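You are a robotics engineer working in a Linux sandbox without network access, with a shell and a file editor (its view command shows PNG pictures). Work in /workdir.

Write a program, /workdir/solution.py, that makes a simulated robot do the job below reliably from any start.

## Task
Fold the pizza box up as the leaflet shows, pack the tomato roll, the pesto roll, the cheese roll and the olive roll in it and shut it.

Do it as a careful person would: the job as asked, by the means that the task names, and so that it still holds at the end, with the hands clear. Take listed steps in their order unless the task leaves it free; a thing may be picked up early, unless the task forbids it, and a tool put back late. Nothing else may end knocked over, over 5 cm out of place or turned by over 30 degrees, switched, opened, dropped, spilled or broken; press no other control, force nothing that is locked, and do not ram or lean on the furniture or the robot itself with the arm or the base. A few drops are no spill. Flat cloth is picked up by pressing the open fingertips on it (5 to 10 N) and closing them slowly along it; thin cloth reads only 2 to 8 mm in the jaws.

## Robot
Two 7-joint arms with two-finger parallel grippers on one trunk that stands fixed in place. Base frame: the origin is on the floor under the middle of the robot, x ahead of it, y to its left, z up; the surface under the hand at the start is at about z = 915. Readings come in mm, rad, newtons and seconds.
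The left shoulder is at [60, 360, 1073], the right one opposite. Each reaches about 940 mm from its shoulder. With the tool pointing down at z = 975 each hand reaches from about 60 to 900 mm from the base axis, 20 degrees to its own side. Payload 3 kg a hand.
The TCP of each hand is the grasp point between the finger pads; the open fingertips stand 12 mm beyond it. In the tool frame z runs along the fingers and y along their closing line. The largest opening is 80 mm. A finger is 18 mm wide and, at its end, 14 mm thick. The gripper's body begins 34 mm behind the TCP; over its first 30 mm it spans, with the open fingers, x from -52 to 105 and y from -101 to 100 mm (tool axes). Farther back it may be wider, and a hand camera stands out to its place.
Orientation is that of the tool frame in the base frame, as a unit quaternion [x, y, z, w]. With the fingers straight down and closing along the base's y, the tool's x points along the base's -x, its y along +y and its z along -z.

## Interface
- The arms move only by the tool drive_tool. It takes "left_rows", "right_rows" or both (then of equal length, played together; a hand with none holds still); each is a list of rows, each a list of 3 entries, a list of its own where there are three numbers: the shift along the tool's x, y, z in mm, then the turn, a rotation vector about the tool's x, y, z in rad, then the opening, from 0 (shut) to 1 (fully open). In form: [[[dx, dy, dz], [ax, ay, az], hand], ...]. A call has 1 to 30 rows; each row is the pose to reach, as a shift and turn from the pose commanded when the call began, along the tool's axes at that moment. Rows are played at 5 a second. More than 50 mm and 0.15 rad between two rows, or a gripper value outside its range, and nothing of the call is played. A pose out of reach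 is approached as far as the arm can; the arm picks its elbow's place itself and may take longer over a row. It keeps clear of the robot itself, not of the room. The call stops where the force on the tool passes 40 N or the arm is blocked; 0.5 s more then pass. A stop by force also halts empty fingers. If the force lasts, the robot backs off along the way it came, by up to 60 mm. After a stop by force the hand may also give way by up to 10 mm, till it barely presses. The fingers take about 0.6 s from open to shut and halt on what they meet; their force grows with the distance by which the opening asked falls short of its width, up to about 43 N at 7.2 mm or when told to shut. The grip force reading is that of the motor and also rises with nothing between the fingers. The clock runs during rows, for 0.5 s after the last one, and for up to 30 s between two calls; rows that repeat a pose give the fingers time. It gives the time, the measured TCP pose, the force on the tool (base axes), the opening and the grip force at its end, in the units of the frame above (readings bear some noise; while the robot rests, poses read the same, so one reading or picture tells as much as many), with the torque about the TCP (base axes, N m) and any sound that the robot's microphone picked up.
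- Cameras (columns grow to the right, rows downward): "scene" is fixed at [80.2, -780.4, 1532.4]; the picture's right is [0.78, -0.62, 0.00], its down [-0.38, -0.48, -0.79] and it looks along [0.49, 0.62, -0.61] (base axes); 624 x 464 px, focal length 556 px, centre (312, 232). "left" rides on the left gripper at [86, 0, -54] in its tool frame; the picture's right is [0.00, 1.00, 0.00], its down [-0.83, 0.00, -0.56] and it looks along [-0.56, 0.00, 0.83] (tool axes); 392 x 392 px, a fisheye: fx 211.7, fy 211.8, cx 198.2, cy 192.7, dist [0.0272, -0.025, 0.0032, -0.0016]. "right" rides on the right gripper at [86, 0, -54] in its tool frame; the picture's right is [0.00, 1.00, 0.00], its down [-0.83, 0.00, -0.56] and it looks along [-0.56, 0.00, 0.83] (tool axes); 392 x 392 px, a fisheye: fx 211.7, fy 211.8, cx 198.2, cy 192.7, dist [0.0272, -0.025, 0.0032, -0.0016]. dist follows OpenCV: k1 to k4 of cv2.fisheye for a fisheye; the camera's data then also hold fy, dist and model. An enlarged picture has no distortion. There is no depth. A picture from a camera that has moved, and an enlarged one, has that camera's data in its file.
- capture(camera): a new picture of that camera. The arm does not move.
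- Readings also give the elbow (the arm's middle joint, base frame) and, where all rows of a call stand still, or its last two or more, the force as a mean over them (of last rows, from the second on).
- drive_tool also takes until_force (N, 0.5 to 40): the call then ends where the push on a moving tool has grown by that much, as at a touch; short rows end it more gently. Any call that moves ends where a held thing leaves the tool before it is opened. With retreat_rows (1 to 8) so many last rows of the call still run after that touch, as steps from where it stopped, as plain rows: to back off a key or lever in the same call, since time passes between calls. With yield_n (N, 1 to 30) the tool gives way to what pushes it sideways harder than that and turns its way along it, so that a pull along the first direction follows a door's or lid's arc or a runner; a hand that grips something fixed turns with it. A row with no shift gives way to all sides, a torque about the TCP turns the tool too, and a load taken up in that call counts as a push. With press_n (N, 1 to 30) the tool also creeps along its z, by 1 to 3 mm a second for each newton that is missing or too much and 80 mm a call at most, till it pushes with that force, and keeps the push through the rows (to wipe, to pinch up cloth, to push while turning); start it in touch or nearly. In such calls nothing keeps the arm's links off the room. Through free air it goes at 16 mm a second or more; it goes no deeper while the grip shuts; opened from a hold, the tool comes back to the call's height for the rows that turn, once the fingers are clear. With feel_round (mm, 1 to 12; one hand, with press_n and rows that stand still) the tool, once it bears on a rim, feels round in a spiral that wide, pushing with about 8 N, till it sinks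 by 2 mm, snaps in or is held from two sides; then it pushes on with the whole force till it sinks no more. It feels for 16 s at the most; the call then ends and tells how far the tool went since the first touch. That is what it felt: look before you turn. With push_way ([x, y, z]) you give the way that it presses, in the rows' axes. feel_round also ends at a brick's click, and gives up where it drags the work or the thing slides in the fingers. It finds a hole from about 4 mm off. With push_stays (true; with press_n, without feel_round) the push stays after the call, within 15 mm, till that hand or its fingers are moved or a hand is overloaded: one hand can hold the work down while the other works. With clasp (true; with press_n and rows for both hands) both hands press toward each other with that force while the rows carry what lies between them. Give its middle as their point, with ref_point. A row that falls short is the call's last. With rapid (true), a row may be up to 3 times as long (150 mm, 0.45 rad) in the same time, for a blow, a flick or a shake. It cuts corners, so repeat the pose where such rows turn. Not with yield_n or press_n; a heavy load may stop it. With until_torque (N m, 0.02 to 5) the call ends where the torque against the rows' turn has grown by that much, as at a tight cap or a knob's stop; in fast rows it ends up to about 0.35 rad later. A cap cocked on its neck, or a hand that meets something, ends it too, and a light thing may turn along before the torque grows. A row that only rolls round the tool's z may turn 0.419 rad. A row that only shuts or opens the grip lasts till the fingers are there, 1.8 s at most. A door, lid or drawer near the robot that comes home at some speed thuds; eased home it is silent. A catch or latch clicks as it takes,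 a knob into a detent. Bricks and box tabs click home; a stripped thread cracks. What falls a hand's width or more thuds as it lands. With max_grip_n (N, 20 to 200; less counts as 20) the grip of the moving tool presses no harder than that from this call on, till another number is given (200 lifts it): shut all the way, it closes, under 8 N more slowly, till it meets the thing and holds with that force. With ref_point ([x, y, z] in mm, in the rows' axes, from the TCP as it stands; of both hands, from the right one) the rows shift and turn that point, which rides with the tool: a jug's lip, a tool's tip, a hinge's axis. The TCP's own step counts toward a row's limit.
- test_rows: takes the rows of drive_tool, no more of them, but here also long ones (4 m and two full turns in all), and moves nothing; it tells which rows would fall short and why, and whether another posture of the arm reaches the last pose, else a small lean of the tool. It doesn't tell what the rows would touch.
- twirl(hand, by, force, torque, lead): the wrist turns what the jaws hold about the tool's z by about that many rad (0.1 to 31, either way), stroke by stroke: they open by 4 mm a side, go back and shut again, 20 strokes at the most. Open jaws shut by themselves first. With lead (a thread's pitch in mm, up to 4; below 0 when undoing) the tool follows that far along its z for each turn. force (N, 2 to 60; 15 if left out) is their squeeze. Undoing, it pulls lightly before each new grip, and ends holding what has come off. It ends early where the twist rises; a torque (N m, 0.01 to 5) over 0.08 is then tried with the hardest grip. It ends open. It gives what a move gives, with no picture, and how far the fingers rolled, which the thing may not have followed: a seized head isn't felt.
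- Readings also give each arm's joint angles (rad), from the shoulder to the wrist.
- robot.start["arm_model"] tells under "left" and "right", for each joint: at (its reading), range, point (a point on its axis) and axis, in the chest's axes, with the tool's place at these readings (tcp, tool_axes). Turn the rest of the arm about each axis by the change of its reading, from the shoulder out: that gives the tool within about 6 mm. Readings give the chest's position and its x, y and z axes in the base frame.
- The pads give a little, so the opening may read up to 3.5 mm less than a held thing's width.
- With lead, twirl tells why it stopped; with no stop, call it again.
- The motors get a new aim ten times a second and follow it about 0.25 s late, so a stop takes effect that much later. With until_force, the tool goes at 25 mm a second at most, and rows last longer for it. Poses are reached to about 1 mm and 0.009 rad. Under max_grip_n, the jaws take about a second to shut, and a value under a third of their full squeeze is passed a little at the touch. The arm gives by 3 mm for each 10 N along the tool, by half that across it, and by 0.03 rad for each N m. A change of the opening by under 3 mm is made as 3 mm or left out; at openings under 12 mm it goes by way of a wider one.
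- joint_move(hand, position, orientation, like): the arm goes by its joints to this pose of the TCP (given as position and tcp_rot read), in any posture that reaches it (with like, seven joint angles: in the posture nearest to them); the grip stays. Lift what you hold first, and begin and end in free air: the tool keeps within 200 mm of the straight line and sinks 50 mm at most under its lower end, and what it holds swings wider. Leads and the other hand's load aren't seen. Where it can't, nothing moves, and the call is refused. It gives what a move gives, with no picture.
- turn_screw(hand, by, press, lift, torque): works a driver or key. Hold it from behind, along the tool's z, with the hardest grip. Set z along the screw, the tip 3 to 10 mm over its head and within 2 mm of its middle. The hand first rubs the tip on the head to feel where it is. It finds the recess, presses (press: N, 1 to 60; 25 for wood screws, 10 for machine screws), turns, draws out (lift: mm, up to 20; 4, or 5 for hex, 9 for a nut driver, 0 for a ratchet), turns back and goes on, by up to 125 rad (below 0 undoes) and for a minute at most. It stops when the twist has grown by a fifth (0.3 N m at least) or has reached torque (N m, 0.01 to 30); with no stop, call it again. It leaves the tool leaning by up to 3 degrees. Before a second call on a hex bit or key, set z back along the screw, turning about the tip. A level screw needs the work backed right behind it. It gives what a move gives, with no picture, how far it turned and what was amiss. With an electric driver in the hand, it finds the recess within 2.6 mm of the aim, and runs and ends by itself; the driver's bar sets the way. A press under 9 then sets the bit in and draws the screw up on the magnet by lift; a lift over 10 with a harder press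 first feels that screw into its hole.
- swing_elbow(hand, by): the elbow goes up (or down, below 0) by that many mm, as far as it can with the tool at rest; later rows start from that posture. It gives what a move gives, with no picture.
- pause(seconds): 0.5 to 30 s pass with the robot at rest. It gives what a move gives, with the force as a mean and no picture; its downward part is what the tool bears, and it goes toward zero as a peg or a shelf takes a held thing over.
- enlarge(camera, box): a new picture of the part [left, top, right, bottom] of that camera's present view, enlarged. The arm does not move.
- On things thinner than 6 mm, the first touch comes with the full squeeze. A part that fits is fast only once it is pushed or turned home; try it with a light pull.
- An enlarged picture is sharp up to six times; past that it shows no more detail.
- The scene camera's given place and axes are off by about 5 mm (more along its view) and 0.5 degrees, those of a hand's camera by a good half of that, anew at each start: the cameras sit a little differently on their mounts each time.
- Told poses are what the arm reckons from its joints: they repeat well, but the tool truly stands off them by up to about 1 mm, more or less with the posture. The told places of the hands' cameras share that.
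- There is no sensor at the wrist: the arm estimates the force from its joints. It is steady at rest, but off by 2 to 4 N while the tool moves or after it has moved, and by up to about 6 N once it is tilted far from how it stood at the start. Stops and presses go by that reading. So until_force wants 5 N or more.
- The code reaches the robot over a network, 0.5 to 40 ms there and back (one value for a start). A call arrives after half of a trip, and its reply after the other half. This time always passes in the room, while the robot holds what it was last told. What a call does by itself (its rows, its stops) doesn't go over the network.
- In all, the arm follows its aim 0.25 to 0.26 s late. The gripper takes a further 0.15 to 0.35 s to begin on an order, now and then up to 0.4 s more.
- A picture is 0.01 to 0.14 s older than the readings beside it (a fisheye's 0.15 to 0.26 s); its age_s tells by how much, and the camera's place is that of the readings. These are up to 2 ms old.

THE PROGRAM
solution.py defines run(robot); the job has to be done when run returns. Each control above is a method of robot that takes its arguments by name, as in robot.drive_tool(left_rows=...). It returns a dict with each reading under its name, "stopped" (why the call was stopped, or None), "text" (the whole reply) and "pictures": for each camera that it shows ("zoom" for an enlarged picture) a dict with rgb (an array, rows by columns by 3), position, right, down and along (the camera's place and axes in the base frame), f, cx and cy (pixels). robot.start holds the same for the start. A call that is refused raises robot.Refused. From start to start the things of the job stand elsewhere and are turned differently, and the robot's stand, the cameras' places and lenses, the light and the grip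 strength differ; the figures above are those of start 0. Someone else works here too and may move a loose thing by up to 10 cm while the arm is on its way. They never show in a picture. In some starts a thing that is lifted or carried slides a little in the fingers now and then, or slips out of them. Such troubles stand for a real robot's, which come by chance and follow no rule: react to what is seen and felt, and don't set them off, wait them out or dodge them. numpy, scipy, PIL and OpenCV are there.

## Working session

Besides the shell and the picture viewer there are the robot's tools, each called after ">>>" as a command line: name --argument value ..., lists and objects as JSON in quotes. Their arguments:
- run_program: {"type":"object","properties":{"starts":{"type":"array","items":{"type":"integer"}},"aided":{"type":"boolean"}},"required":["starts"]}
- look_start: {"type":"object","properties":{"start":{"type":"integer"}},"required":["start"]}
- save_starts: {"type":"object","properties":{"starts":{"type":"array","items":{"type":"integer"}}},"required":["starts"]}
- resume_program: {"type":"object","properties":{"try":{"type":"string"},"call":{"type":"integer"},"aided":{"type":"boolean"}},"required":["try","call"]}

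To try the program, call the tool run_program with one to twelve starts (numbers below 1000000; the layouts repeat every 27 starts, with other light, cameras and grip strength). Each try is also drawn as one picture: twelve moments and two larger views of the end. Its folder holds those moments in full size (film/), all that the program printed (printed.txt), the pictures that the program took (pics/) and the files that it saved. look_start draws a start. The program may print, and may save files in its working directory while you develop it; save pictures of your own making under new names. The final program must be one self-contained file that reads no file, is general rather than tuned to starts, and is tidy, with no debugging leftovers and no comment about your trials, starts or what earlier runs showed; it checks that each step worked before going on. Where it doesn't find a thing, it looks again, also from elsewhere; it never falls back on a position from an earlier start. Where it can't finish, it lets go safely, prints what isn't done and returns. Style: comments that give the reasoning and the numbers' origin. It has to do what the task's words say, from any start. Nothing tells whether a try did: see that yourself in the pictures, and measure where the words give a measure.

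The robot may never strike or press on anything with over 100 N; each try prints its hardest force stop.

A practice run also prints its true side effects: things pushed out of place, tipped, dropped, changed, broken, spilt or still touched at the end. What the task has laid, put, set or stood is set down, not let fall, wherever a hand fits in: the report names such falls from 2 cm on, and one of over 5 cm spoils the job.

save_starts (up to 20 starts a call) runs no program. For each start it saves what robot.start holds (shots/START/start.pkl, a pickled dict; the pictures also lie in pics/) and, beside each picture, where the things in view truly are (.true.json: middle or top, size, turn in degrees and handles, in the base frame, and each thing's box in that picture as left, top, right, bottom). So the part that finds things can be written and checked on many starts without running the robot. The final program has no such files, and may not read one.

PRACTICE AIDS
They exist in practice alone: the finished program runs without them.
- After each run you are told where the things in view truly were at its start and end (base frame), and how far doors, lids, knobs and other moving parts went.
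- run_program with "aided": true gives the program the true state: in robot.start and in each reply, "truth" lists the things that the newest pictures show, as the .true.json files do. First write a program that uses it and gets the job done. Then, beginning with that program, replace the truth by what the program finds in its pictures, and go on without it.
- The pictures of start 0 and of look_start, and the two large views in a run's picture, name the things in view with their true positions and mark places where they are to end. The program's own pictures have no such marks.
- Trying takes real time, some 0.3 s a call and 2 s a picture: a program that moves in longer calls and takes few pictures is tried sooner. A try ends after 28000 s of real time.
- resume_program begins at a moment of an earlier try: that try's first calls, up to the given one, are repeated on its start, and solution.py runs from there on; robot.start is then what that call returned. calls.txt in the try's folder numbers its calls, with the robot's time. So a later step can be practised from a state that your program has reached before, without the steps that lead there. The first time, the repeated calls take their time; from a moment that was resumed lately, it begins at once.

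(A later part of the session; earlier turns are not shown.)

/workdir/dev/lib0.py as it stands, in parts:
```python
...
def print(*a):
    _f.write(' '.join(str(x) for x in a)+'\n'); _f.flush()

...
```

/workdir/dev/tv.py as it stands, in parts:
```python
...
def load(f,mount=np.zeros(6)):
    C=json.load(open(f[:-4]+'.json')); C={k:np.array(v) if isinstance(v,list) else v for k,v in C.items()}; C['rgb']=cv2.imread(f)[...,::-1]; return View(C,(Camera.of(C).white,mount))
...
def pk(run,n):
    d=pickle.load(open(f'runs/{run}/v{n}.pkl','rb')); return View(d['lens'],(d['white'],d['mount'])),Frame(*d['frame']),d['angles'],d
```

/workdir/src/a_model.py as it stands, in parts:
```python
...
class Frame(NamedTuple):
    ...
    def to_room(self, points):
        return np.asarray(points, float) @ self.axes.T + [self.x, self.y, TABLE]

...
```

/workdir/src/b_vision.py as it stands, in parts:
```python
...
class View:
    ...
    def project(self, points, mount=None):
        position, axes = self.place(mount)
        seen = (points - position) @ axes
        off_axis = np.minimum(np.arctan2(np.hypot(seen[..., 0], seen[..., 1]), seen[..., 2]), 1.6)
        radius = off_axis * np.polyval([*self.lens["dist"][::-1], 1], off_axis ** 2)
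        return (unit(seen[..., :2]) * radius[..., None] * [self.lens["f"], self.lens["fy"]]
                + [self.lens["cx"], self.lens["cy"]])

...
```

```bash
cd /workdir && cat dev/dbg.py dev/mk.py dev/dry2.py dev/fake.py dev/ed.py dev/l.sh dev/tv.py dev/sheet.py; ls runs | tail -12
```

```text
# ===== development harness (not part of the program) =====
import pickle, base64, traceback
np.set_printoptions(precision=1, suppress=True, linewidth=200)
_log = open('log.txt', 'w')
def L(*a):
    _log.write(' '.join(str(x) for x in a) + '\n'); _log.flush()
def _tn(name):
    if isinstance(name, str):
        return 'pizza box ' + {'front': 'front wall', 'top': 'wall top', 'inner': 'inner wall', 'back': 'back wall', 'lid': 'lid', 'flap': 'lid flap'}[name]
    side = 'right' if name[1] == 1 else 'left'
    return f'pizza box {side} ' + ('side' if name[0] == 'side' else 'lid wing' if name[0] == 'wing' else ('back' if name[2] == 1 else 'front') + ' ear')
class Spy:
    def __init__(s, r, n=0):
        s.r = r; s.n = n; s.start = r.start; s.Refused = r.Refused; s.T = {}; s.t = r.start.get('t', 0)
    def __getattr__(s, k):
        def call(**a):
            s.n += 1
            r = getattr(s.r, k)(**a)
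            s.t = r.get('t', s.t)
            if r.get('truth') and r.get('pictures'): s.T = {t['name']: t for t in r['truth']}
            return r
        return call
    def angles(s):
        sh = lambda n: n[10:].replace('right ', 'N').replace('left ', 'F').replace('lid ', '').replace('front ear', 'fe').replace('back ear', 'be').replace(' wall', '').replace('wall ', '')
        return ' '.join(f"{sh(n)}={t['now']:.0f}" for n, t in sorted(s.T.items()) if 'now' in t and n.startswith('pizza') and abs(t['now']) > .5)
def _err(job, fr=None):
    b = job.robot.T.get('pizza box'); fr = fr or job.box
    if not b: return ''
    d = fr.from_room([*b['centre'][:2], TABLE])
    return f"true-est u {d[0]:.1f} v {d[1]:.1f} yaw {wrap(b['yaw'] - fr.yaw):.1f} tilt {b['tilt']}"
def _wrap(cls, name, after):
    f = getattr(cls, name)
    def g(s, *a, **k):
        r = f(s, *a, **k); after(s, r, *a, **k); return r
    setattr(cls, name, g)
def _fit(s, r, view, free=(), anywhere=False):
    f = s.last_fit
    pickle.dump(dict(lens=dict(view.lens), white=view.white, mount=view.mount.copy(), frame=tuple(f.frame), angles=dict(f.angles), free=free, T=s.robot.T), open(f'v{s.robot.n}.pkl', 'wb'))
    L(f"  #{s.robot.n} fit {'ok' if r else 'BAD'} {np.array(f.frame)} share {f.share:.2f} doubt {f.doubt:.1f}", {k: round(f.angles[k]) for k in free} or '', _err(s, f.frame), '|', s.robot.angles())
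_wrap(Job, 'fit', _fit)
_wrap(Job, 'calibrate', lambda s, r, h, v: L('  calib', h, s.cameras[h].mount, f'share {s.last_fit.share:.2f}', _err(s)))
_wrap(Job, 'gauge', lambda s, r, v, name, *a, **k: L('  gauge', name, r, 'true', s.robot.T.get(_tn(name), {}).get('now')))
_wrap(Job, 'measure_room', lambda s, r, v, w: L('  room', w, s.counter.to_room([0, s.room[w], 0]), 'counter', np.array(s.counter)))
_wrap(Job, 'slide_to', lambda s, r, p: L('  slid to', np.array(p), 'depth', -s.counter.from_room([p.x, p.y, TABLE])[0].round()))
_mv = Job.move
def _move(s, **k):
    hs = [h for h in SHOULDERS if h in k]; aim = {h: k[h][-1] for h in hs}
    who = traceback.extract_stack()[-2]
    try: return _mv(s, **k)
    finally:
        r = s.arms.reading; o = []
        for h in hs:
            m = s.box.from_room(s.arms.measured(h, 0).tip)
            o.append(f"{h[0].upper()} {m} e {m - aim[h].tip} F {s.box.axes.T @ r[h + '_ft_force']} w {r[h + '_gripper_width']} g {r[h + '_grip_force']}")
        x = [l for l in r['text'].split('\n') if l.startswith('heard') or 'reach' in l]
        L(f"    m{s.robot.n} {who.name}:{who.lineno} t{r['t']:.0f}", *o, ('STOP ' + r['stopped'][:110]) if r['stopped'] else '', x or '')
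        if TRACE and who.name in TRACE:
            s.robot.capture(camera='scene'); L('      >', s.robot.angles(), _err(s))
Job.move = _move
TRACE = (); RESUME = None; UNTIL = None; SCENE = True
_run = run
def run(robot):
    spy = Spy(robot, RESUME[0] if RESUME else 0)
    if RESUME:
        spy.start = dict(spy.pause(seconds=0.5)); spy.start['pictures'] = {h: {'rgb': np.zeros((392, 392, 3))} for h in SHOULDERS}
    job = Job(spy); steps = STEPS
    if RESUME:
        st = pickle.loads(base64.b64decode(RESUME[2])); steps = STEPS[STEPS.index(RESUME[1]):]
        aim = st.pop('aim'); job.arms.aim = {h: Pose(*p) for h, p in aim.items()}
        job.__dict__.update(st); job.cameras = {h: Camera(*c) for h, c in job.cameras.items()}; job.box = job.box and Frame(*job.box); job.counter = job.counter and Frame(*job.counter)
    sf = open('states.txt', 'w')
    for step in steps:
        st = {k: (tuple(v) if isinstance(v, Frame) else v) for k, v in job.__dict__.items() if k in ('box', 'counter', 'angles', 'room', 'holder')}
        st['cameras'] = {h: tuple(c) for h, c in job.cameras.items()}
        st['aim'] = {h: tuple(p) for h, p in job.arms.aim.items()}
        sf.write(repr((spy.n, step, base64.b64encode(pickle.dumps(st)).decode())) + '\n'); sf.flush()
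        if step == UNTIL: break
        L(f'== {step} call {spy.n} t {spy.t:.0f}')
        try: getattr(job, step)()
        except Exception as e:
            L('FAILED', step, repr(e)[:300], [f'{f.name}:{f.lineno}' for f in traceback.extract_tb(e.__traceback__)][1:])
            print('FAILED', step, repr(e)[:150])
            for c in ('scene', 'left', 'right'): spy.capture(camera=c); L('  ', c, spy.angles(), _err(job))
            return
        if SCENE: spy.capture(camera='scene'); L('  end', spy.angles(), _err(job))
    print('finished')
# mk.py [clean] [from=RUNDIR:step] [until=step] [trace=a,b] : build solution.py
import sys,ast
s=''.join(open(f'/workdir/src/{f}.py').read().rstrip('\n')+'\n\n\n' for f in('a_model','b_vision','c_things','d_arms','e_job')).rstrip('\n')+'\n'
if 'clean' not in sys.argv:
    s+=open('/workdir/dev/dbg.py').read()
    for a in sys.argv[1:]:
        k,v=a.split('=')
        if k=='from':
            d,st=v.split(':'); r=[x for x in map(ast.literal_eval,open(f'/workdir/runs/{d}/states.txt')) if x[1]==st][0]; s+=f'RESUME={r!r}\n'; print('resume',d,'call',r[0])
        if k=='until': s+=f'UNTIL={v!r}\n'
        if k=='trace': s+=f'TRACE={tuple(v.split(","))!r}\n'
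        if k=='scene': s+=f'SCENE={v}\n'
open('/workdir/solution.py','w').write(s); compile(s,'solution.py','exec')
# dry2.py [all] START|xe,y ... : kinematic dry run of the real program (vision stubbed)
import sys,os,json,traceback; sys.path.insert(0,'/workdir/dev'); from fake import *
XE={0:435,1:585,2:585,3:385,4:435,5:535,6:285,7:535,8:585,9:535,10:485,11:385,12:535,13:585}
src=''.join(open(f'/workdir/src/{f}.py').read().rstrip('\n')+'\n\n\n' for f in('a_model','b_vision','c_things','d_arms','e_job'))
every='all' in sys.argv
for a in [a for a in sys.argv[1:] if a!='all']:
    n=int(a.split(',')[0]); dy=int(a.split(',')[1]) if ',' in a else 0; T={}
    for c in('scene','left','right'):
        for t in json.load(open(f'/workdir/shots/{n}/pics/000_{c}.true.json'))['things']: T[t['name']]=t
    b=T['pizza box']; B=(b['centre'][0],b['centre'][1]+dy,b['yaw']); rolls=np.array([T[k+' roll']['centre'][:2] for k in('tomato','pesto','cheese','olive')])+[0,dy]; xe=XE[n]
    G={}; exec(src,G); f=Fake(n,B,xe); J=G['Job']; Fr=G['Frame']; tinedge=rolls[:,1].min()-60; print('start',a,B,xe)
    def survey(s): s.box=Fr(*B); s.counter=Fr(xe,B[1],180); [s.locate('right',*v) for v in[(70,30,280,-10),(0,170,280,80),(90,130,280,0)]]
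    J.survey=survey; J.fit=lambda s,*a,**k: True; J.picture=lambda s,h: None; J.gauge=lambda s,v,name,*a: s.angles[name]
    J.calibrate=lambda s,h,vs: [s.locate(h,*v) for v in vs]
    def room(s,v,w): s.room[w]=s.counter.from_room([xe,tinedge if w<0 else tinedge-640,915])[1]
    J.measure_room=room
    def bte(s): s.drag_blank(30,0); s.box=Fr(xe+76.5,B[1],180)
    J.bring_to_edge=bte
    def grasp(s,h,p,t): s.move(**{h:[p.opened(0)]},hold=3); s.holder=h
    J.grasp=grasp
    G['find_rolls']=lambda v,ar,reach: [G['Roll'](p,np.array(h)) for p,h in zip(rolls,G['FILLINGS'].values())] if reach>100 else [G['Roll'](np.array(ar[:2]),None)]
    dt=f.drive_tool
    def dt2(**k):
        r=dt(**k); g,err,lim,low=f.res; st=[x for x in traceback.extract_stack() if x.name not in('move','look','locate','dt2')][-1]
        if every or g[0]<35 or max(err.values())>1 or min(low.values())<5: print('  ',st.name,st.lineno,f.rep,where(f,job.box) if os.environ.get('W') else '')
        return r
    f.drive_tool=dt2; sl=J.slide_to
    def sl2(s,p): print('   slide',np.round(p),'depth',round(p.x-xe)); sl(s,p)
    J.slide_to=sl2; job=J(f)
    for st in G['STEPS']: getattr(job,st)()
    print('   t',round(f.t))
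# kinematic stand-in for the robot: reach, joint limits and clearances, no physics
import numpy as np,pickle,sys
from scipy.spatial.transform import Rotation as Rot
DH=[(0,.333,0),(0,0,-90),(0,.316,90),(.0825,0,90),(-.0825,.384,-90),(0,0,90),(.088,0,90)]
LO=np.array([-2.862,-1.728,-2.862,-3.037,-2.862,.017,-2.862]); HI=np.array([2.862,1.728,2.862,-.105,2.862,3.717,2.862])
SP={1:[(0,-.08,0,.055),(0,-.03,0,.06),(0,0,-.12,.06),(0,0,-.17,.06),(0,0,-.25,.07)],2:[(0,0,.03,.055),(0,0,.08,.055),(0,-.12,0,.055),(0,-.17,0,.055)],
3:[(0,0,-.06,.05),(0,0,-.1,.06),(.08,.06,0,.052),(.08,.02,0,.052)],4:[(0,0,.02,.052),(0,0,.06,.052),(-.08,.095,0,.055),(-.08,.06,0,.052)],
5:[(0,.03,0,.05),(0,.082,0,.05),(0,0,-.22,.055),(0,.03,-.17,.055),(0,.05,-.12,.048),(0,.06,-.06,.048)],
6:[(0,0,0,.05),(.04,.015,0,.05),(.085,.035,0,.05),(.085,-.02,0,.05)],7:[(0,0,.07,.046),(.02,.04,.08,.025),(.04,.02,.08,.025),(.04,.06,.085,.02),(.06,.04,.085,.02)]}
HS=[(0,y,z,r) for y in(-78,-45,-15,15,45,78) for z,r in((-57,24),(-80,26))]+[(86,0,-60,20),(60,0,-70,16),(0,0,0,14),(0,0,-20,20)]
def Tm(a,d,al,q):
    ca,sa=np.cos(np.radians(al)),np.sin(np.radians(al)); c,s=np.cos(q),np.sin(q)
    return np.array([[c,-s,0,a*1000],[s*ca,c*ca,-sa,-sa*d*1000],[s*sa,c*sa,ca,ca*d*1000],[0,0,0,1]])
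class Arm:
    def __init__(s,h,j):
        s.h=h; s.g=1 if h=='right' else -1; s.B=np.eye(4); s.B[:3,3]=[60,-360*s.g,740]
        s.q=np.array([s.g*j[0],j[1],s.g*j[2],-j[3],s.g*j[4],np.pi-j[5],s.g*(j[6]+np.pi/4)])
        s.E=np.eye(4); s.E[2,3]=207; s.E[:3,:3]=Rot.from_rotvec([0,0,np.pi-s.g*np.pi/4]).as_matrix()
    def fk(s,q):
        T=s.B; L=[]
        for (a,d,al),x in zip(DH,q): T=T@Tm(a,d,al,x); L.append(T)
        return L,T@s.E
    def ik(s,p,R):
        q=s.q.copy()
        for i in range(60):
            L,T=s.fk(q); e=np.r_[(p-T[:3,3])/300,Rot.from_matrix(R@T[:3,:3].T).as_rotvec()]
            if i>4 and np.linalg.norm(e)<3e-4: break
            O=np.array([l[:3,3] for l in L]); Z=np.array([l[:3,2] for l in L])
            J=np.r_[np.cross(Z,T[:3,3]-O).T/300,Z.T]
            x=(2*q-LO-HI)/(HI-LO)
            if q[3]>-.48 and (np.linalg.pinv(J)@e)[3]>0: J[:,3]=0
            W=np.diag(np.where(abs(x)>.985,.02,1)); Ji=W@J.T@np.linalg.inv(J@W@J.T+(2e-4+.05*(e@e)*(i>8))*np.eye(6))
            dq=Ji@e
            if i<5:
                y=np.cross([0,0,1.],O[4]-O[1]); y/=np.linalg.norm(y); g=np.r_[np.cross(Z[:3],O[3]-O[:3])@y/300,0,0,0,0]
                n=-.25*x**15-.6*g*((O[3]-O[1])@y/300); n[2]-=.1*q[2]
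                dq=dq+(np.eye(7)-Ji@J)@n
            dq*=min(1,.2/max(1e-9,abs(dq).max())); q=np.clip(q+dq,LO,HI); q[3]=min(q[3],-.47)
        L,T=s.fk(q); e=np.linalg.norm(p-T[:3,3])+300*np.linalg.norm(Rot.from_matrix(R@T[:3,:3].T).as_rotvec())
        if e<25: s.q=q
        return e
    def spheres(s):
        L,T=s.fk(s.q); o=[]
        for k,v in SP.items():
            v=np.array(v)*1000; o.append(np.c_[v[:,:3]@L[k-1][:3,:3].T+L[k-1][:3,3],v[:,3],np.full(len(v),k)])
        v=np.array(HS,float); o.append(np.c_[v[:,:3]@T[:3,:3].T+T[:3,3],v[:,3],np.full(len(v),8)])
        return np.vstack(o)
class Refused(Exception): pass
class Fake:
    fake=True; Refused=Refused
    def __init__(s,start=0,box=None,xe=435,say=True):
        st=pickle.load(open(f'/workdir/shots/{start}/start.pkl','rb')); s.A={h:Arm(h,st[h+'_joint angles']) for h in('left','right')}
        s.w={'left':80,'right':80}; s.t=0; s.box=box; s.xe=xe; s.cmd={h:a.fk(a.q)[1] for h,a in s.A.items()}; s.pics=st['pictures']; s.start=s.reply(); s.rep=''
    def reply(s):
        r={'stopped':None,'text':'','t':round(s.t,1),'pictures':s.pics,'truth':[{'name':'pizza box','centre':[s.box[0],s.box[1],916],'yaw':s.box[2],'tilt':0}]}
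        for h,a in s.A.items():
            T=s.cmd[h]; r.update({h+'_position':T[:3,3].tolist(),h+'_tcp_rot':Rot.from_matrix(T[:3,:3]).as_quat().tolist(),h+'_ft_force':[0,0,0],h+'_torque':[0,0,0],h+'_gripper_width':s.w[h],h+'_grip_force':0,h+'_joint angles':a.q.tolist(),h+'_elbow':a.fk(a.q)[0][3][:3,3].tolist()})
        return r
    def capture(s,**k): return s.reply()
    enlarge=pause=capture
    def gap(s):
        a,b=s.A['left'].spheres(),s.A['right'].spheres(); D=np.linalg.norm(a[:,None,:3]-b[None,:,:3],axis=2)-a[:,None,3]-b[None,:,3]
        i,j=np.unravel_index(D.argmin(),D.shape); return D[i,j],int(a[i,4]),int(b[j,4])
    def drive_tool(s,left_rows=None,right_rows=None,**k):
        rows={h:r for h,r in(('left',left_rows),('right',right_rows)) if r}; c0=dict(s.cmd); g=(999,0,0); err={h:0 for h in rows}; lim={h:(9,0) for h in rows}; low={h:999 for h in rows}
        for i in range(len(next(iter(rows.values())))):
            for h,r in rows.items():
                D=np.eye(4); D[:3,3]=r[i][0]; D[:3,:3]=Rot.from_rotvec(r[i][1]).as_matrix(); T=c0[h]@D
                assert np.linalg.norm(T[:3,3]-s.cmd[h][:3,3])<50.01, 'row too long'
                s.cmd[h]=T; s.w[h]=max(2.6,80*r[i][2]); a=s.A[h]
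                err[h]=max(err[h],a.ik(T[:3,3],T[:3,:3])); m=np.minimum(a.q-LO,HI-a.q); m[3]=min(m[3],-.47-a.q[3]); lim[h]=min(lim[h],(m.min(),m.argmin()+1))
                P=a.spheres(); P=P[(P[:,4]>2)&((P[:,4]<8)|(P[:,3]>20))]; dx=np.maximum(0,s.xe-P[:,0]); low[h]=min(low[h],(np.hypot(dx,np.maximum(0,P[:,2]-915))-P[:,3]).min())
            g=min(g,s.gap()); s.t+=.2
        s.t+=.5; s.res=(g,err,lim,low)
        s.rep=f'gap {g[0]:.0f} L{g[1]}R{g[2]} '+' '.join(f"{h[0]}: "+(f'ERR {err[h]:.0f} ' if err[h]>1 else '')+f'lim {lim[h][0]:.2f} j{lim[h][1]} low {low[h]:.0f}' for h in rows)
        return s.reply()
def where(f,fr):
    a,b=f.A['left'].spheres(),f.A['right'].spheres(); D=np.linalg.norm(a[:,None,:3]-b[None,:,:3],axis=2)-a[:,None,3]-b[None,:,3]
    i,j=np.unravel_index(D.argmin(),D.shape); return f"L{fr.from_room(a[i,:3]).round()} R{fr.from_room(b[j,:3]).round()} qL {f.A['left'].q.round(1)} qR {f.A['right'].q.round(1)}"
class Ed:
    def __init__(s,f): s.f='/workdir/src/'+f+'.py'; s.s=open(s.f).read()
    def __enter__(s): return s
    def __call__(s,a,b):
        assert s.s.count(a)==1,(a,s.s.count(a)); s.s=s.s.replace(a,b)
    def cut(s,a,b,new):
        i=s.s.index(a); j=s.s.index(b,i); s.s=s.s[:i]+new+s.s[j:]
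    def __exit__(s,t,*a):
        if t is None: open(s.f,'w').write(s.s)
#!/bin/bash
# l.sh RUNDIR [m] : log without moves (m: with moves)
if [ "$2" = m ]; then cat runs/$1/log.txt; else grep -vE '^    m' runs/$1/log.txt; fi | sed -E "s/\.( |\])/\1/g; s/  +/ /g; s/\[ /[/g; s/ \]/]/g; s/true-est/Δ/; s/ tilt 0//" | cut -c1-${3:-200}
import sys,glob,json,time,pickle
exec(open('src/a_model.py').read()+open('src/b_vision.py').read()+open('src/c_things.py').read())
np.set_printoptions(precision=2,suppress=True,linewidth=200)
def load(f,mount=np.zeros(6)):
    C=json.load(open(f[:-4]+'.json')); C={k:np.array(v) if isinstance(v,list) else v for k,v in C.items()}; C['rgb']=cv2.imread(f)[...,::-1]; return View(C,(Camera.of(C).white,mount))
def draw(v,fit,k=2):
    im=cv2.resize(v.rgb[...,::-1].astype('u1'),None,fx=k,fy=k,interpolation=cv2.INTER_CUBIC); v=View(v.lens,(v.white,fit.mount)); c=Contour(v,fit.frame,fit.angles,3); P,_,N=rim_points(fit.angles)
    for p in v.project(fit.frame.to_room(P)): cv2.circle(im,tuple(((p+.5)*k-.5).round().astype(int).tolist()),0,(255,200,0),-1)
    for p,ok in zip(c.edge,c.clear): cv2.circle(im,tuple(((p+.5)*k-.5).round().astype(int).tolist()),1,(0,255,0) if ok else (0,0,255),-1)
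    return im[:260*k]
def truth(n):
    return [t for c in('scene','left','right') for t in json.load(open(f'shots/{n}/pics/000_{c}.true.json'))['things'] if t['name']=='pizza box'][0]
def pk(run,n):
    d=pickle.load(open(f'runs/{run}/v{n}.pkl','rb')); return View(d['lens'],(d['white'],d['mount'])),Frame(*d['frame']),d['angles'],d
import sys,glob
from PIL import Image,ImageDraw
# usage: sheet.py run [cols] [w] [pattern/ids...]
run=sorted(glob.glob(f'/workdir/runs/{int(sys.argv[1]):03d}_*'))[0]
cols=int(sys.argv[2]); w=int(sys.argv[3]); sel=sys.argv[4:]
fs=[f for f in sorted(glob.glob(run+'/pics/*.png')) if not f.split('/')[-1].startswith('000')]
if sel and sel[0]=='film': fs=sorted(glob.glob(run+'/film/*.png')); sel=sel[1:]
if sel:
    if sel[0].isdigit(): fs=[f for f in fs if int(f.split('/')[-1].split('_')[0]) in map(int,sel)]
    else: fs=[f for f in fs if sel[0] in f.split('/')[-1]]
ims=[Image.open(f).convert('RGB') for f in fs]
h=max(int(w*i.height/i.width) for i in ims) if all(i.width==i.height for i in ims) else int(w*464/624)
W=Image.new('RGB',(w*cols,h*((len(ims)+cols-1)//cols)))
for k,(i,f) in enumerate(zip(ims,fs)):
    s=min(w/i.width,h/i.height); i=i.resize((int(i.width*s),int(i.height*s)),Image.LANCZOS); ImageDraw.Draw(i).text((3,3),f.split('/')[-1][:-4],fill=(255,255,0)); W.paste(i,((k%cols)*w,(k//cols)*h))
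W.save('/workdir/pics/s.png'); print(W.size,len(ims))
045_start7
046_start0
047_start0
048_start0
049_start0
050_start0
051_start0
052_start1
052_start6
052_start7
052_start8
053_start0
```

```bash
cd /workdir && bash dev/l.sh 051_start0 "" 190; echo; bash dev/l.sh 052_start7 "" 190 | tail -60
```

```text
== fold_lid call 185 t 330
 slid to [526 -164.6 180] depth 90.0
 #198 fit ok [527.1 -164.5 180.1] share 0.67 doubt 0.5 Δ u 0.1 v -0.5 yaw -0.1 | front=90 inner=99 Ffe=90 Fwing=91 Fside=89 lid=-1 Nbe=87 Nfe=90 Nside=89 top=82
 gauge ('wing', -1) 88.0 true 90.8
 slid to [526 -164.6 180] depth 90.0
 #211 fit ok [525.5 -164.3 180.7] share 0.63 doubt 0.5 Δ u -2.5 v -0.3 yaw -0.7 | front=90 inner=99 Ffe=90 Fwing=91 Fside=89 lid=-1 Nbe=87 Nfe=90 Nside=89 top=82
 gauge ('wing', 1) 88.0 true None
 slid to [526 -164.6 180] depth 90.0
 #224 fit ok [527.9 -163 179.7] share 0.63 doubt 0.5 Δ u 0.9 v 1.0 yaw 0.3 | front=90 inner=99 Ffe=90 Fwing=91 Fside=89 lid=-1 Nbe=87 Nfe=90 Nside=89 top=82
 gauge flap 55.0 true None
 end front=90 inner=99 Ffe=90 Fwing=91 Fside=89 lid=-1 Nbe=87 Nfe=90 Nside=89 top=82 Δ u 0.9 v 1.0 yaw 0.3
== raise_lid call 225 t 416
 #232 fit ok [528.2 -162.4 180] share 0.76 doubt 0.5 {'back': 34} Δ u 0.2 v 1.6 yaw 0.0 | front=90 inner=99 Ffe=90 Fside=89 flap=56 Nbe=88 Nfe=90 Nwing=89 Nside=89 top=81
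 end front=90 inner=99 Ffe=90 Fside=89 flap=56 Nbe=88 Nfe=90 Nwing=89 Nside=89 top=81 Δ u 0.2 v 1.6 yaw 0.0
== set_box_down call 233 t 434
 slid to [526 -158.9 180] depth 90.0
 #237 fit ok [527.9 -163.8 180] share 0.79 doubt 0.5 {'back': 34} Δ u -0.1 v 0.2 yaw -0.0 | front=90 inner=98 Ffe=90 Fside=89 flap=56 Nbe=87 Nfe=90 Nwing=89 Nside=89 top=81
 end front=90 inner=98 Ffe=90 Fside=89 flap=56 Nbe=87 Nfe=90 Nside=89 top=81 Δ u -0.1 v 0.2 yaw -0.0
== pack call 239 t 440
 end back=35 front=90 inner=98 Fbe=88 Fside=89 Nbe=87 Nfe=90 Nside=89 top=81 Δ u -0.1 v 0.2 yaw -0.0
== shut call 290 t 509
 #292 fit ok [527.9 -163.4 180] share 0.74 doubt 0.5 {'back': 34} Δ u -0.1 v 0.6 yaw 0.0 | back=35 front=90 inner=98 Fbe=88 Fside=89 flap=56 Nbe=87 Nfe=90 Nside=89 top=81
 #311 fit ok [527.5 -162.8 179.5] share 0.72 doubt 0.6 Δ u -0.5 v -1.8 yaw 0.5 | back=87 front=90 inner=98 Fbe=90 Fwing=90 lid=94 flap=86 Nbe=90 Nfe=90 top=81
 end back=87 front=90 inner=98 Fbe=90 Fwing=90 Fside=89 lid=94 Nbe=90 Nfe=90 top=81 Δ u -0.5 v -1.8 yaw 0.5

 gauge ('ear', -1, 1) 68.37837837837837 true 70.5
 end Fbe=70 Ffe=71 Fside=75 Nside=11 Δ u 3.4 v 0.1 yaw 0.3
== fold_near_side call 74 t 142
 slid to [625.1 -88.4 180] depth 90.0
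 #81 fit ok [626.1 -88.9 179.9] share 0.92 doubt 0.4 Δ u 2.1 v -0.9 yaw 0.1 tilt 1 | Fbe=70 Ffe=71 Nside=79
 #87 fit ok [625.1 -89.5 180] share 0.88 doubt 0.4 Δ u 1.1 v -1.5 yaw 0.0 tilt 1 | Fbe=70 Ffe=70 Nbe=69 Nside=79
 gauge ('ear', 1, 1) 71.35135135135135 true 69.1
 end Fbe=70 Ffe=70 Nbe=69 Nside=79 Δ u 1.1 v -1.5 yaw 0.0 tilt 1
== fold_last_ear call 88 t 168
 #92 fit ok [629.8 -87 179.4] share 0.91 doubt 0.7 {('side', 1): 57} Δ u 0.8 v 2.0 yaw -0.4 | Fbe=70 Ffe=70 Nbe=69
 #101 fit ok [630.9 -86.6 179.2] share 0.80 doubt 0.4 Δ u 0.9 v 1.4 yaw -0.2 tilt 1 | Fbe=70 Ffe=70 Nbe=69 Nside=78
 #107 fit ok [630.9 -86.7 179.3] share 0.80 doubt 0.4 Δ u -0.1 v 1.3 yaw -0.3 tilt 1 | Fbe=70 Ffe=70 Nbe=69 Nfe=68 Nside=78
 gauge ('ear', 1, -1) 71.35135135135135 true 67.5
 gauge ('ear', -1, -1) 71.35135135135135 true 70.3
 end Fbe=70 Ffe=70 Nbe=69 Nfe=68 Nside=78 Δ u -0.1 v 1.3 yaw -0.3 tilt 1
== start_front_wall call 108 t 206
 #129 fit ok [633.1 -84.8 179.4] share 0.76 doubt 0.4 {'front': 24} Δ u 1.1 v 1.2 yaw -0.4 | front=22 inner=1 Fbe=70 Ffe=70 Nbe=69 Nfe=67 Nside=79 top=1
 end front=22 inner=1 Fbe=70 Ffe=70 Nbe=69 Nfe=67 Nside=79 top=1 Δ u 1.1 v 1.2 yaw -0.4
== roll_over call 130 t 247
 slid to [625.1 -88 180] depth 90.0
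 #132 fit ok [633.5 -84.7 179.4] share 0.79 doubt 0.4 {'front': 24} Δ u 1.5 v 0.3 yaw -0.4 | front=22 inner=1 Fbe=70 Ffe=70 Nbe=68 Nfe=67 Nside=79 top=1
 end front=90 inner=108 Fbe=70 Ffe=90 Fside=88 Nbe=68 Nfe=90 Nside=89 top=72 Δ u 1.5 v 0.3 yaw 0.6
== seat_tabs call 152 t 276
 end front=90 inner=98 Fbe=70 Ffe=90 Fside=89 Nbe=68 Nfe=90 Nside=89 top=81 Δ u 1.4 v 1.3 yaw -0.4
== hold_front_wall call 158 t 283
 end front=90 inner=99 Fbe=70 Ffe=90 Fside=89 Nbe=68 Nfe=90 Nside=89 top=82 Δ u 0.5 v 0.3 yaw 0.6
== pinch_back_ears call 164 t 290
 slid to [605.1 -68.3 180] depth 70.0
 #167 fit ok [606 -67.8 180] share 0.73 doubt 0.4 Δ u 1.0 v 0.2 yaw 0.0 | front=90 inner=99 Fbe=70 Ffe=90 Fside=89 Nbe=68 Nfe=90 Nside=89 top=82
 #179 fit ok [605.6 -67.5 180] share 0.72 doubt 0.4 Δ u 0.6 v 0.5 yaw -0.0 | front=90 inner=99 Fbe=84 Ffe=90 Fside=89 Nbe=87 Nfe=90 Nside=89 top=82
 gauge ('ear', 1, 1) 88.82352941176471 true 87.3
 gauge ('ear', -1, 1) 88.82352941176471 true 84.5
 end front=90 inner=99 Fbe=84 Ffe=90 Fside=89 Nbe=87 Nfe=90 Nside=89 top=82 Δ u 0.6 v 0.5 yaw -0.0
== raise_back_wall call 180 t 325
 #188 fit ok [605.7 -68.5 180] share 0.73 doubt 0.4 {'back': 32} Δ u 0.7 v -0.5 yaw 0.0 | front=90 inner=99 Fbe=84 Ffe=90 Fside=89 flap=1 Nbe=87 Nfe=90 Nside=89 top=82
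 end front=90 inner=99 Fbe=84 Ffe=90 Fside=89 flap=1 Nbe=87 Nfe=90 Nside=89 top=82 Δ u 0.7 v -0.5 yaw 0.0
== fold_lid call 189 t 340
 slid to [625.1 -68.3 180] depth 90.0
 #192 fit ok [623.8 -67.6 180.7] share 0.66 doubt 0.4 Δ u -1.2 v -0.6 yaw -0.7 | front=90 inner=99 Ffe=90 Fwing=14 Fside=89 lid=-1 flap=1 Nfe=90 Nside=89 top=82
 #205 fit ok [625.2 -68.3 180] share 0.73 doubt 0.5 Δ u 0.2 v -0.3 yaw -0.0 | front=90 inner=99 Ffe=90 Fwing=89 Fside=89 lid=-1 Nbe=87 Nfe=90 Nside=89 top=82
 gauge ('wing', -1) 88.0 true 88.7
 slid to [625.1 -68.3 180] depth 90.0
 #218 fit ok [624.5 -67.8 180.4] share 0.67 doubt 0.6 Δ u -0.5 v 0.2 yaw -0.4 | front=90 inner=99 Ffe=90 Fwing=89 Fside=89 lid=-1 Nbe=87 Nfe=90 Nside=89 top=81
 gauge ('wing', 1) 88.0 true None
 slid to [625.1 -68.3 180] depth 90.0
 #231 fit ok [625.1 -66.3 180.2] share 0.60 doubt 0.6 Δ u 0.1 v 1.7 yaw -0.2 | front=90 inner=99 Ffe=90 Fwing=89 Fside=89 lid=-1 Nbe=87 Nfe=90 Nside=89 top=81
 gauge flap 55.0 true None
 end front=90 inner=99 Ffe=90 Fwing=89 Fside=89 lid=-1 Nbe=87 Nfe=90 Nside=89 top=81 Δ u 0.1 v 1.7 yaw -0.2
== raise_lid call 232 t 428
 #239 fit ok [621.4 -67 180.9] share 0.67 doubt 0.6 {'back': 35} Δ u -2.6 v 1.0 yaw -0.9 | front=90 inner=99 Ffe=90 Fside=89 flap=56 Nbe=87 Nfe=90 Nwing=91 Nside=89 top=81
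 end front=90 inner=99 Ffe=90 Fside=89 flap=56 Nbe=87 Nfe=90 Nwing=91 Nside=89 top=81 Δ u -2.6 v 1.0 yaw -0.9
== set_box_down call 240 t 447
 slid to [625.1 -69.7 180] depth 90.0
 #244 fit ok [621.9 -67.2 180.8] share 0.73 doubt 0.5 {'back': 35} Δ u -2.1 v 0.8 yaw -0.8 | front=90 inner=98 Ffe=90 Fside=89 flap=56 Nbe=87 Nfe=90 Nwing=91 Nside=89 top=81
 end front=90 inner=98 Ffe=90 Fside=89 flap=56 Nbe=87 Nfe=90 Nside=89 top=81 Δ u -2.1 v 0.8 yaw -0.8
== pack call 246 t 454
FAILED pack Trouble('stopped in row 4 (left hand): the force on the tool passed its limit at 40 N (the readings are from after the stop); the commanded pose is now the measured one') ['pack:
 scene front=90 inner=98 flap=56 top=81 Δ u -2.1 v 0.8 yaw -0.8
 left front=90 inner=98 flap=56 Nwing=91 top=81 Δ u -2.1 v 0.8 yaw -0.8
 right inner=98 flap=56 Nwing=91 top=81 Δ u -2.1 v 0.8 yaw -0.8
```

```bash
cd /workdir && ls runs/051_start0 | grep -v '^v' ; head -c 1500 runs/051_start0/calls.txt; echo; cat runs/053_start0/printed.txt | head -30
```

```text
calls.txt
film
film.png
log.txt
pics
printed.txt
solution.py
states.txt
1 2.4 s drive_tool
2 2.4 s capture
3 6.0 s drive_tool
4 6.0 s capture
5 9.2 s drive_tool
6 9.2 s capture
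7 10.9 s drive_tool
8 10.9 s capture
9 11.5 s capture
10 12.9 s drive_tool
11 12.9 s capture
12 15.8 s drive_tool
13 16.9 s drive_tool
14 18.4 s drive_tool
15 21.5 s drive_tool
16 22.5 s drive_tool
17 24.4 s drive_tool
18 24.4 s capture
19 27.6 s drive_tool
20 29.0 s drive_tool
21 31.1 s drive_tool
22 32.2 s drive_tool
23 34.5 s drive_tool
24 34.5 s capture
25 37.4 s drive_tool
26 38.6 s drive_tool
27 40.1 s drive_tool
28 41.8 s drive_tool
29 42.7 s drive_tool
30 44.6 s drive_tool
31 44.6 s capture
32 45.5 s capture
33 47.8 s drive_tool
34 47.9 s capture
35 51.0 s drive_tool
36 51.0 s capture
37 54.6 s drive_tool
38 54.6 s capture
39 60.6 s drive_tool
40 62.7 s drive_tool
41 62.7 s capture
42 69.1 s drive_tool
43 70.2 s drive_tool
44 71.5 s drive_tool
45 73.6 s drive_tool
46 75.3 s drive_tool
47 75.3 s capture
48 79.8 s drive_tool
49 82.9 s drive_tool
50 86.5 s drive_tool
51 89.4 s drive_tool
52 89.4 s capture
53 89.5 s capture
54 94.5 s drive_tool
55 95.8 s drive_tool
56 102.3 s drive_tool
57 104.6 s drive_tool
58 108.8 s drive_tool
59 111.1 s drive_tool
60 111.1 s capture
61 111.2 s capture
62 113.5 s drive_tool
63 120.0 s drive_tool
64 120.8 s drive_tool
65 123.3 s drive_tool
66 126.0 s drive_tool
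67 132.5 s drive_tool
68 133.2 s drive_tool
69 135.8 s drive_tool
70 137.1 s drive_tool
71 137.1 s capture
72 137.3 s capture
73 139.0 s drive_tool
74 141.4 s drive_tool
75 14
{'stopped': None, 'text': 'every row is in reach', 'every row is in reach': '', 'truth': [{'name': 'pizza box', 'centre': [628.0, -220.0, 916.0], 'size': [173.0, 183.0, 3.0], 'yaw': 174.0, 'tilt': 0, 'foot_top_z': [915.0, 918.0]}, {'name': 'tomato roll', 'centre': [637.0, 67.0, 929.0], 'size': [52.0, 52.0, 20.0], 'yaw': -88.0, 'tilt': 0, 'foot_top_z': [919.0, 939.0]}, {'name': 'pizza box inside', 'top': [627.0, -221.0, 918.0], 'size': [146.0, 146.0], 'yaw': 174.0}, {'name': 'pesto roll', 'centre': [634.0, 151.0, 929.0], 'size': [52.0, 52.0, 20.0], 'yaw': -18.0, 'tilt': 0, 'foot_top_z': [919.0, 939.0]}, {'name': 'cheese roll', 'centre': [553.0, 64.0, 929.0], 'size': [52.0, 52.0, 20.0], 'yaw': 52.0, 'tilt': 0, 'foot_top_z': [919.0, 939.0]}, {'name': 'olive roll', 'centre': [550.0, 147.0, 929.0], 'size': [52.0, 52.0, 20.0], 'yaw': 122.0, 'tilt': 0, 'foot_top_z': [919.0, 939.0]}, {'name': 'cracker box flap', 'centre': [608.0, -660.0, 1125.0], 'handles': [[608.0, -632.0, 1127.0]], 'moves': 'turns', 'axis': [1.0, 0.0, 0.0], 'pivot': [608.0, -697.0, 1127.0], 'now': -0.0, 'shut_open': [0.0, 190.0]}, {'name': 'cracker box', 'centre': [608.0, -665.0, 1020.0], 'size': [150.0, 64.0, 211.0], 'yaw': 180.0, 'tilt': 0, 'foot_top_z': [915.0, 1126.0]}, {'name': 'pizza box right front ear', 'centre': [531.0, -91.0, 916.0], 'handles': [[537.0, -68.0, 916.0]], 'moves': 'turns', 'axis': [0.99, -0.11, 0.0], 'pivot': [527.0, -120.0, 916.0], 'now': -0.0, 'shut_open': [90.0, 0.0]}, {'name': 'pizza box front wall', 'centre': [640.0, -104.0, 916.0], 'moves': 'turns', 'axis': [0.99, -0.11, 0.0], 'pivot': [638.0, -128.0, 916.0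], 'now': -0.0, 'shut_open': [90.0, 0.0]}, {'name': 'pizza box wall top', 'centre': [643.0, -77.0, 916.0], 'moves': 'turns', 'axis': [0.99, -0.11, 0.0], 'pivot': [643.0, -81.0, 916.0], 'now': -0.0, 'shut_open': [90.0, 0.0]}, {'name': 'pizza box inner wall', 'centre': [646.0, -50.0, 916.0], 'handles': [[648.0, -35.0, 916.0]], 'moves': 'turns', 'axis': [0.99, -0.11, 0.0], 'pivot': [644.0, -74.0, 916.0], 'now': 0.0, 'shut_open': [90.0, 0.0]}, {'name': 'pizza box lid flap', 'centre': [591.0, -550.0, 916.0], 'handles': [[590.0, -562.0, 916.0]], 'moves': 'turns', 'axis': [-0.99, 0.11, 0.0], 'pivot': [593.0, -530.0, 916.0], 'now': 0.0, 'shut_open': [90.0, 0.0]}, {'name': 'pizza box right side', 'centre': [518.0, -207.0, 916.0], 'moves': 'turns', 'axis': [0.11, 0.99, 0.0], 'pivot': [542.0, -210.0, 916.0], 'now': 0.0, 'shut_open': [90.0, 0.0]}, {'name': 'pizza box lid', 'centre': [603.0, -444.0, 916.0], 'moves': 'turns', 'axis': [-0.99, 0.11, 0.0], 'pivot': [612.0, -358.0, 916.0], 'now': 0.0, 'shut_open': [90.0, 0.0]}, {'name': 'pizza box left lid wing', 'centre': [702.0, -459.0, 916.0], 'handles': [[714.0, -471.0, 916.0]], 'moves': 'turns', 'axis': [-0.11, -0.99, 0.0], 'pivot': [684.0, -454.0, 916.0], 'now': 0.0, 'shut_open': [90.0, 0.0]}]}
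```

```bash
cd /workdir && for s in 1 6; do tail -7 runs/052_start$s/log.txt | cut -c1-600; echo; done; grep -h "heard" runs/05[0-2]*/log.txt | cut -c1-50,150-330; grep -h "STOP" runs/05[0-2]*/log.txt | sed -E 's/ +/ /g' | cut -c1-250; cat dev/e24.py | head -20
```

```text
  end Fwing=12 Nside=11 true-est u 2.1 v -0.2 yaw 0.7 tilt 0
== fold_far_side call 60 t 101
    m61 slide_to:819 t102 L [108.6 -62.5   6.2] e [-4.2  0.9 -0.3] F [-2.9  1.4 -0.4] w 2.6 g 31.0  ['left hand out of reach, approached as far as the arm can: row 2 (row 2: joint 6 at its end (1 is at the shoulder); short by 4.0 mm and 0.035 rad)']
FAILED fold_far_side Trouble('a pose was out of reach') ['fold_far_side:919', 'g:1334', 'slide_to:819', '_move:1349', 'move:711', 'move:527']
   scene Fwing=12 Fside=10 Nside=11 true-est u -2.8 v -2.1 yaw 2.0 tilt 0
   left Fwing=12 Nside=11 true-est u -2.8 v -2.1 yaw 2.0 tilt 0
   right Fwing=12 Nside=11 true-est u -2.8 v -2.1 yaw 2.0 tilt 0

    m163 look:731 t283 R [-15.  157.2 184. ] e [-0.5  0.2  0. ] F [ 0.3  0.2 -1.5] w 79.8 g 0.1  
  #164 fit ok [ 381.5 -216.8  182.4] share 0.69 doubt 0.4  true-est u -1.4 v 0.2 yaw -1.4 tilt 0 | front=90 inner=98 Fbe=70 Ffe=90 Fside=89 Nbe=68 Nfe=90 Nside=89 top=82
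    m165 pinch_back_ear:1080 t286 R [ 73.7 122.1  40.5] e [-0.3  0.1 28.5] F [-0.8 -0.4 -0.4] w 45.6 g 0.0  ["right hand out of reach, approached as far as the arm can: row 9 (row 9: the arm would meet the robot's body; short by 6.0 mm and 0.0 rad)"]
FAILED pinch_back_ears Trouble('a pose was out of reach') ['pinch_back_ears:1093', 'pinch_back_ear:1080', '_move:1349', 'move:711', 'move:527']
   scene front=90 inner=98 Ffe=90 Nbe=68 Nfe=90 Nside=89 top=82 true-est u -1.4 v 0.2 yaw -1.4 tilt 0
   left front=90 inner=98 Fbe=70 Nbe=68 Nfe=90 Nside=89 top=82 true-est u -1.4 v 0.2 yaw -1.4 tilt 0
   right front=90 inner=98 Fbe=70 Nbe=68 Nfe=90 Nside=89 top=82 true-est u -1.4 v 0.2 yaw -1.4 tilt 0

    m151 seat_tabs:1060 t272 L [  0.  -84.9  52.8]e tool changed by as much as was asked; the commanded pose now li ['heard: click, click']
    m153 seat_tabs:1060 t271 L [  0.5 -84.9  52.3]e tool changed by as much as was asked; the commanded pose now li ['heard: click, click']
    m156 seat_tabs:1060 t283 L [  0.  -86.9  52.9] the tool changed by as much as was asked; the commanded pose now li ['heard: click, click']
 m139 roll_over:1048 t255 L [ 29.9 -77. 26.4] e [-0.1 0.8 3.6] F [ 0.4 -0.5 3.8] w 31.7 g 3.6 STOP stopped in row 2 (left hand): the held thing left the tool; the commanded pose is now the measured one 
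 m140 roll_over:1048 t257 L [ 29.8 -79.4 20.7] e [-0.2 0.1 2.4] F [-1.9 0.3 2.6] w 27.2 g 3.1 STOP stopped in row 2 (left hand): the held thing left the tool; the commanded pose is now the measured one 
 m141 roll_over:1048 t259 L [ 29.6 -82.8 20.2] e [-0.4 -0.3 1.3] F [-0.7 -2.1 1.7] w 21.1 g 5.6 STOP stopped in row 2 (left hand): the held thing left the tool; the commanded pose is now the measured one 
 m151 seat_tabs:1060 t272 L [ 0. -84.9 52.8] e [0. 1.1 8.8] F [-2. -1.8 2.6] w 0.0 g 33.4 STOP stopped in row 3 (left hand): the force on the tool changed by as much as was asked; the commanded pose now li ['heard: click, click']
 m194 fold_on_lid:1147 t354 R [-52. 240.4 16.5] e [ 2.2 18.5 -60.8] F [ 6.1 0.8 14.9] w 65.9 g 0.1 STOP stopped in row 2 (right hand): the force on the tool passed its limit at 40 N (the readings are from after the 
 m258 pack_roll:1228 t466 L [-103.3 -315.4 11.7] e [ 0. -0.2 0.7] F [-0.8 -0.3 1.4] w 44.2 g 4.0 STOP stopped in row 6 (left hand): the held thing left the tool; the commanded pose is now the measured one 
 m138 roll_over:1048 t250 L [ 29.6 -77.2 30.1] e [-0.4 -0.9 2.5] F [1.3 1.6 2.2] w 34.7 g 0.8 STOP stopped in row 2 (left hand): the held thing left the tool; the commanded pose is now the measured one 
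 m141 roll_over:1048 t254 L [ 29.3 -82.9 19.7] e [-0.7 -0.4 0.8] F [0.2 0.6 1.7] w 19.9 g 19.3 STOP stopped in row 2 (left hand): the held thing left the tool; the commanded pose is now the measured one 
 m153 seat_tabs:1060 t271 L [ 0.5 -84.9 52.3] e [0.5 1.1 8.3] F [-0.1 -0.5 0.8] w 0.0 g 19.7 STOP stopped in row 3 (left hand): the force on the tool changed by as much as was asked; the commanded pose now li ['heard: click, click']
 m156 seat_tabs:1060 t283 L [ 0. -86.9 52.9] e [ 0. -0.9 8.9] F [ 0.3 -1.4 2.2] w 0.0 g 28.3 STOP stopped in row 3 (left hand): the force on the tool changed by as much as was asked; the commanded pose now li ['heard: click, click']
 m252 pack_roll:1227 t462 L [ -48.9 -326. 21.6] e [-1.4 2.2 10.6] F [ 0.5 -1.3 -0.5] w 64.0 g 0.4 STOP stopped in row 4 (left hand): the force on the tool passed its limit at 40 N (the readings are from after the 
XES={(725,-241):585,(621,-218):385,(534,-223):285,(715,-87):535,(728,-338):585,(674,-289):535}
def view(u,v,z,a,t=14):
    R=rz(a)@ry(-t)@down(0); return (np.array([u,v,z])-R@[86,0,-66],R,1)
def main(robot):
    d=Dev(robot); xe=XES[tuple(int(x) for x in d.c[:2])]; print('box',d.c,d.T['pizza box']['yaw'])
    d.go(right=[view(50,80,300,0)],hold=2); d.look('right')
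    d.go(right=[view(10,140,300,85)],hold=2); d.look('right')
    d.go(right=[view(50,0,250,-20)],hold=2); d.look('right')
    for k in range(3):
        c0,R0=d.c.copy(),d.R.copy(); com=d.W([0,60,0]); goal=np.array([xe+76.5,com[1]+60 if k==0 else goal[1],915]); y0=d.T['pizza box']['yaw']%360
        d.go(right=[([0,60,40],down(0),1),([0,60,10],down(0),1)],step=30); d.go(right=[([0,60,4],down(0),1)],step=3)
        F=(10,6,14)[k]
        d.go(right=[([0,60,4],down(0),1)],press_n=F,push_stays=True,keep=True,hold=4,tag='press')
        d.c=goal; d.R=rz(180)
        d.go(right=[([0,60,4],down(0),1)],press_n=F,keep=True,step=10,astep=.05,tag=f'drag {F}',ok=True); d.sync('right')
        d.go(right=[([0,60,40],down(0),1),view(50,80,280,0)],hold=2); d.look('right'); d.frame(); print('from',c0,y0,'goal',goal,'got',d.c)
    d.go(right=[view(50,330,280,0)],left=[view(60,-150,280,0)],hold=2,ok=True); d.look('left')
    d.go(left=[view(20,-160,280,-85)],hold=2); d.look('left')
```

```bash
cd /workdir && cat > /tmp/lay.py <<'E'
import json,numpy as np
XE={0:435,1:585,2:585,3:385,4:435,5:535,6:285,7:535,8:585,9:535,10:485,11:385,12:535,13:585}
for n in range(14):
    T={}
    for c in('scene','left','right'):
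        for t in json.load(open(f'/workdir/shots/{n}/pics/000_{c}.true.json'))['things']: T[t['name']]=t
    b=T['pizza box']; r=np.array([T[k+' roll']['centre'][:2] for k in('tomato','pesto','cheese','olive')]); tin=[v for k,v in T.items() if 'tin' in k]
    print(n,XE[n],b['centre'][:2],b['yaw'],'rolls depth',(r[:,0]-XE[n]).round(),'y',r[:,1],tin and (tin[0].get('centre'),tin[0].get('yaw')), T.get('cracker box',{}).get('centre'))
print(sorted(T)); print([v for k,v in T.items() if 'toaster' in k])
E
python3 /tmp/lay.py
```

```text
0 435 [628.0, -220.0] 174.0 rolls depth [202. 199. 118. 115.] y [ 67. 151.  64. 147.] [] None
1 585 [725.0, -241.0] -167.0 rolls depth [181. 189.  97. 105.] y [122. 206. 130. 213.] ([728.0, 168.0, 920.0], -95.0) None
2 585 [720.0, -190.0] 178.0 rolls depth [184. 182. 100.  98.] y [129. 213. 127. 211.] ([726.0, 170.0, 920.0], -89.0) None
3 385 [621.0, -218.0] -170.0 rolls depth [ 99.  70. 178. 149.] y [189. 110. 160.  81.] ([509.0, 135.0, 920.0], 70.0) None
4 435 [625.0, -111.0] -178.0 rolls depth [192. 193. 108. 109.] y [179. 263. 180. 264.] ([585.0, 222.0, 920.0], -91.0) None
5 535 [701.0, -186.0] 176.0 rolls depth [104. 105. 188. 189.] y [230. 146. 230. 146.] ([681.0, 188.0, 920.0], 90.0) None
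6 285 [534.0, -223.0] 176.0 rolls depth [ 83. 167.  83. 167.] y [130. 131. 214. 215.] [] None
7 535 [715.0, -87.0] 150.0 rolls depth [131. 135. 215. 219.] y [263. 179. 267. 183.] ([710.0, 223.0, 920.0], 92.0) None
8 585 [728.0, -338.0] -165.0 rolls depth [160. 167.  76.  83.] y [-30.  54. -23.  61.] ([706.0, 16.0, 920.0], -95.0) None
9 535 [701.0, -257.0] 153.0 rolls depth [165.  83. 183. 100.] y [117.  99.  35.  17.] ([668.0, 67.0, 920.0], 12.0) None
10 485 [630.0, -208.0] 163.0 rolls depth [130. 213. 120. 204.] y [119. 128. 202. 212.] ([652.0, 165.0, 920.0], -173.0) None
11 385 [604.0, -180.0] -166.0 rolls depth [200. 228. 121. 148.] y [199. 279. 227. 306.] ([559.0, 253.0, 920.0], -109.0) None
12 535 [674.0, -289.0] 157.0 rolls depth [129. 213. 125. 209.] y [ 23.  27. 107. 111.] [] None
13 585 [720.0, -223.0] 165.0 rolls depth [164. 161.  81.  77.] y [112. 196. 108. 192.] ([706.0, 152.0, 920.0], -88.0) None
['cheese roll', 'olive roll', 'pesto roll', 'pizza box', 'pizza box back wall', 'pizza box front wall', 'pizza box inside', 'pizza box left back ear', 'pizza box left side', 'pizza box lid', 'pizza box right back ear', 'pizza box right front ear', 'pizza box right lid wing', 'pizza box right side', 'small baking tin', 'tomato roll']
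[]
```

```bash
cd /workdir && ls runs/052_start7/v*.pkl runs/051_start0/v*.pkl runs/050_start0/v*.pkl runs/049_start0/v*.pkl 2>/dev/null | xargs -n1 basename | tr '\n' ' '; grep -n "pinch_back_ears call" -A4 runs/0{48,49,50}_start0/log.txt | grep -v " m" | cut -c1-120; cat > /tmp/a.py <<'E'
exec(open('dev/tv.py').read())
ims=[]
for n in 167,179:
    v,fr,an,d=pk('052_start7',n)
    p=v.project(fr.to_room([0,88,20])).astype(int)
    im=v.rgb[...,::-1].astype('u1')[max(0,p[1]-100):p[1]+100,p[0]-80:p[0]+80]
    ims.append(cv2.resize(im,(560,700),interpolation=cv2.INTER_CUBIC))
cv2.imwrite('pics/s.png',np.hstack(ims))
E
python3 /tmp/a.py
```

```text
v124.pkl v127.pkl v162.pkl v174.pkl v183.pkl v198.pkl v211.pkl v224.pkl v232.pkl v237.pkl v292.pkl v311.pkl v0.pkl v101.pkl v107.pkl v11.pkl v129.pkl v132.pkl v167.pkl v179.pkl v18.pkl v188.pkl v192.pkl v2.pkl v205.pkl v218.pkl v231.pkl v239.pkl v244.pkl v25.pkl v32.pkl v37.pkl v39.pkl v4.pkl v42.pkl v53.pkl v6.pkl v62.pkl v73.pkl v81.pkl v87.pkl v92.pkl runs/050_start0/log.txt:62:== pinch_back_ears call 159 t 279
runs/050_start0/log.txt-64-  slid to [ 526.  -164.6  180. ] depth 90.0
runs/050_start0/log.txt-66-  #162 fit ok [ 527.3 -163.9  180. ] share 0.72 doubt 0.5  true-est u 0.3 v 0.1 yaw -0.0 tiltgrep: runs/048_start0/log.txt: No such file or directory
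```

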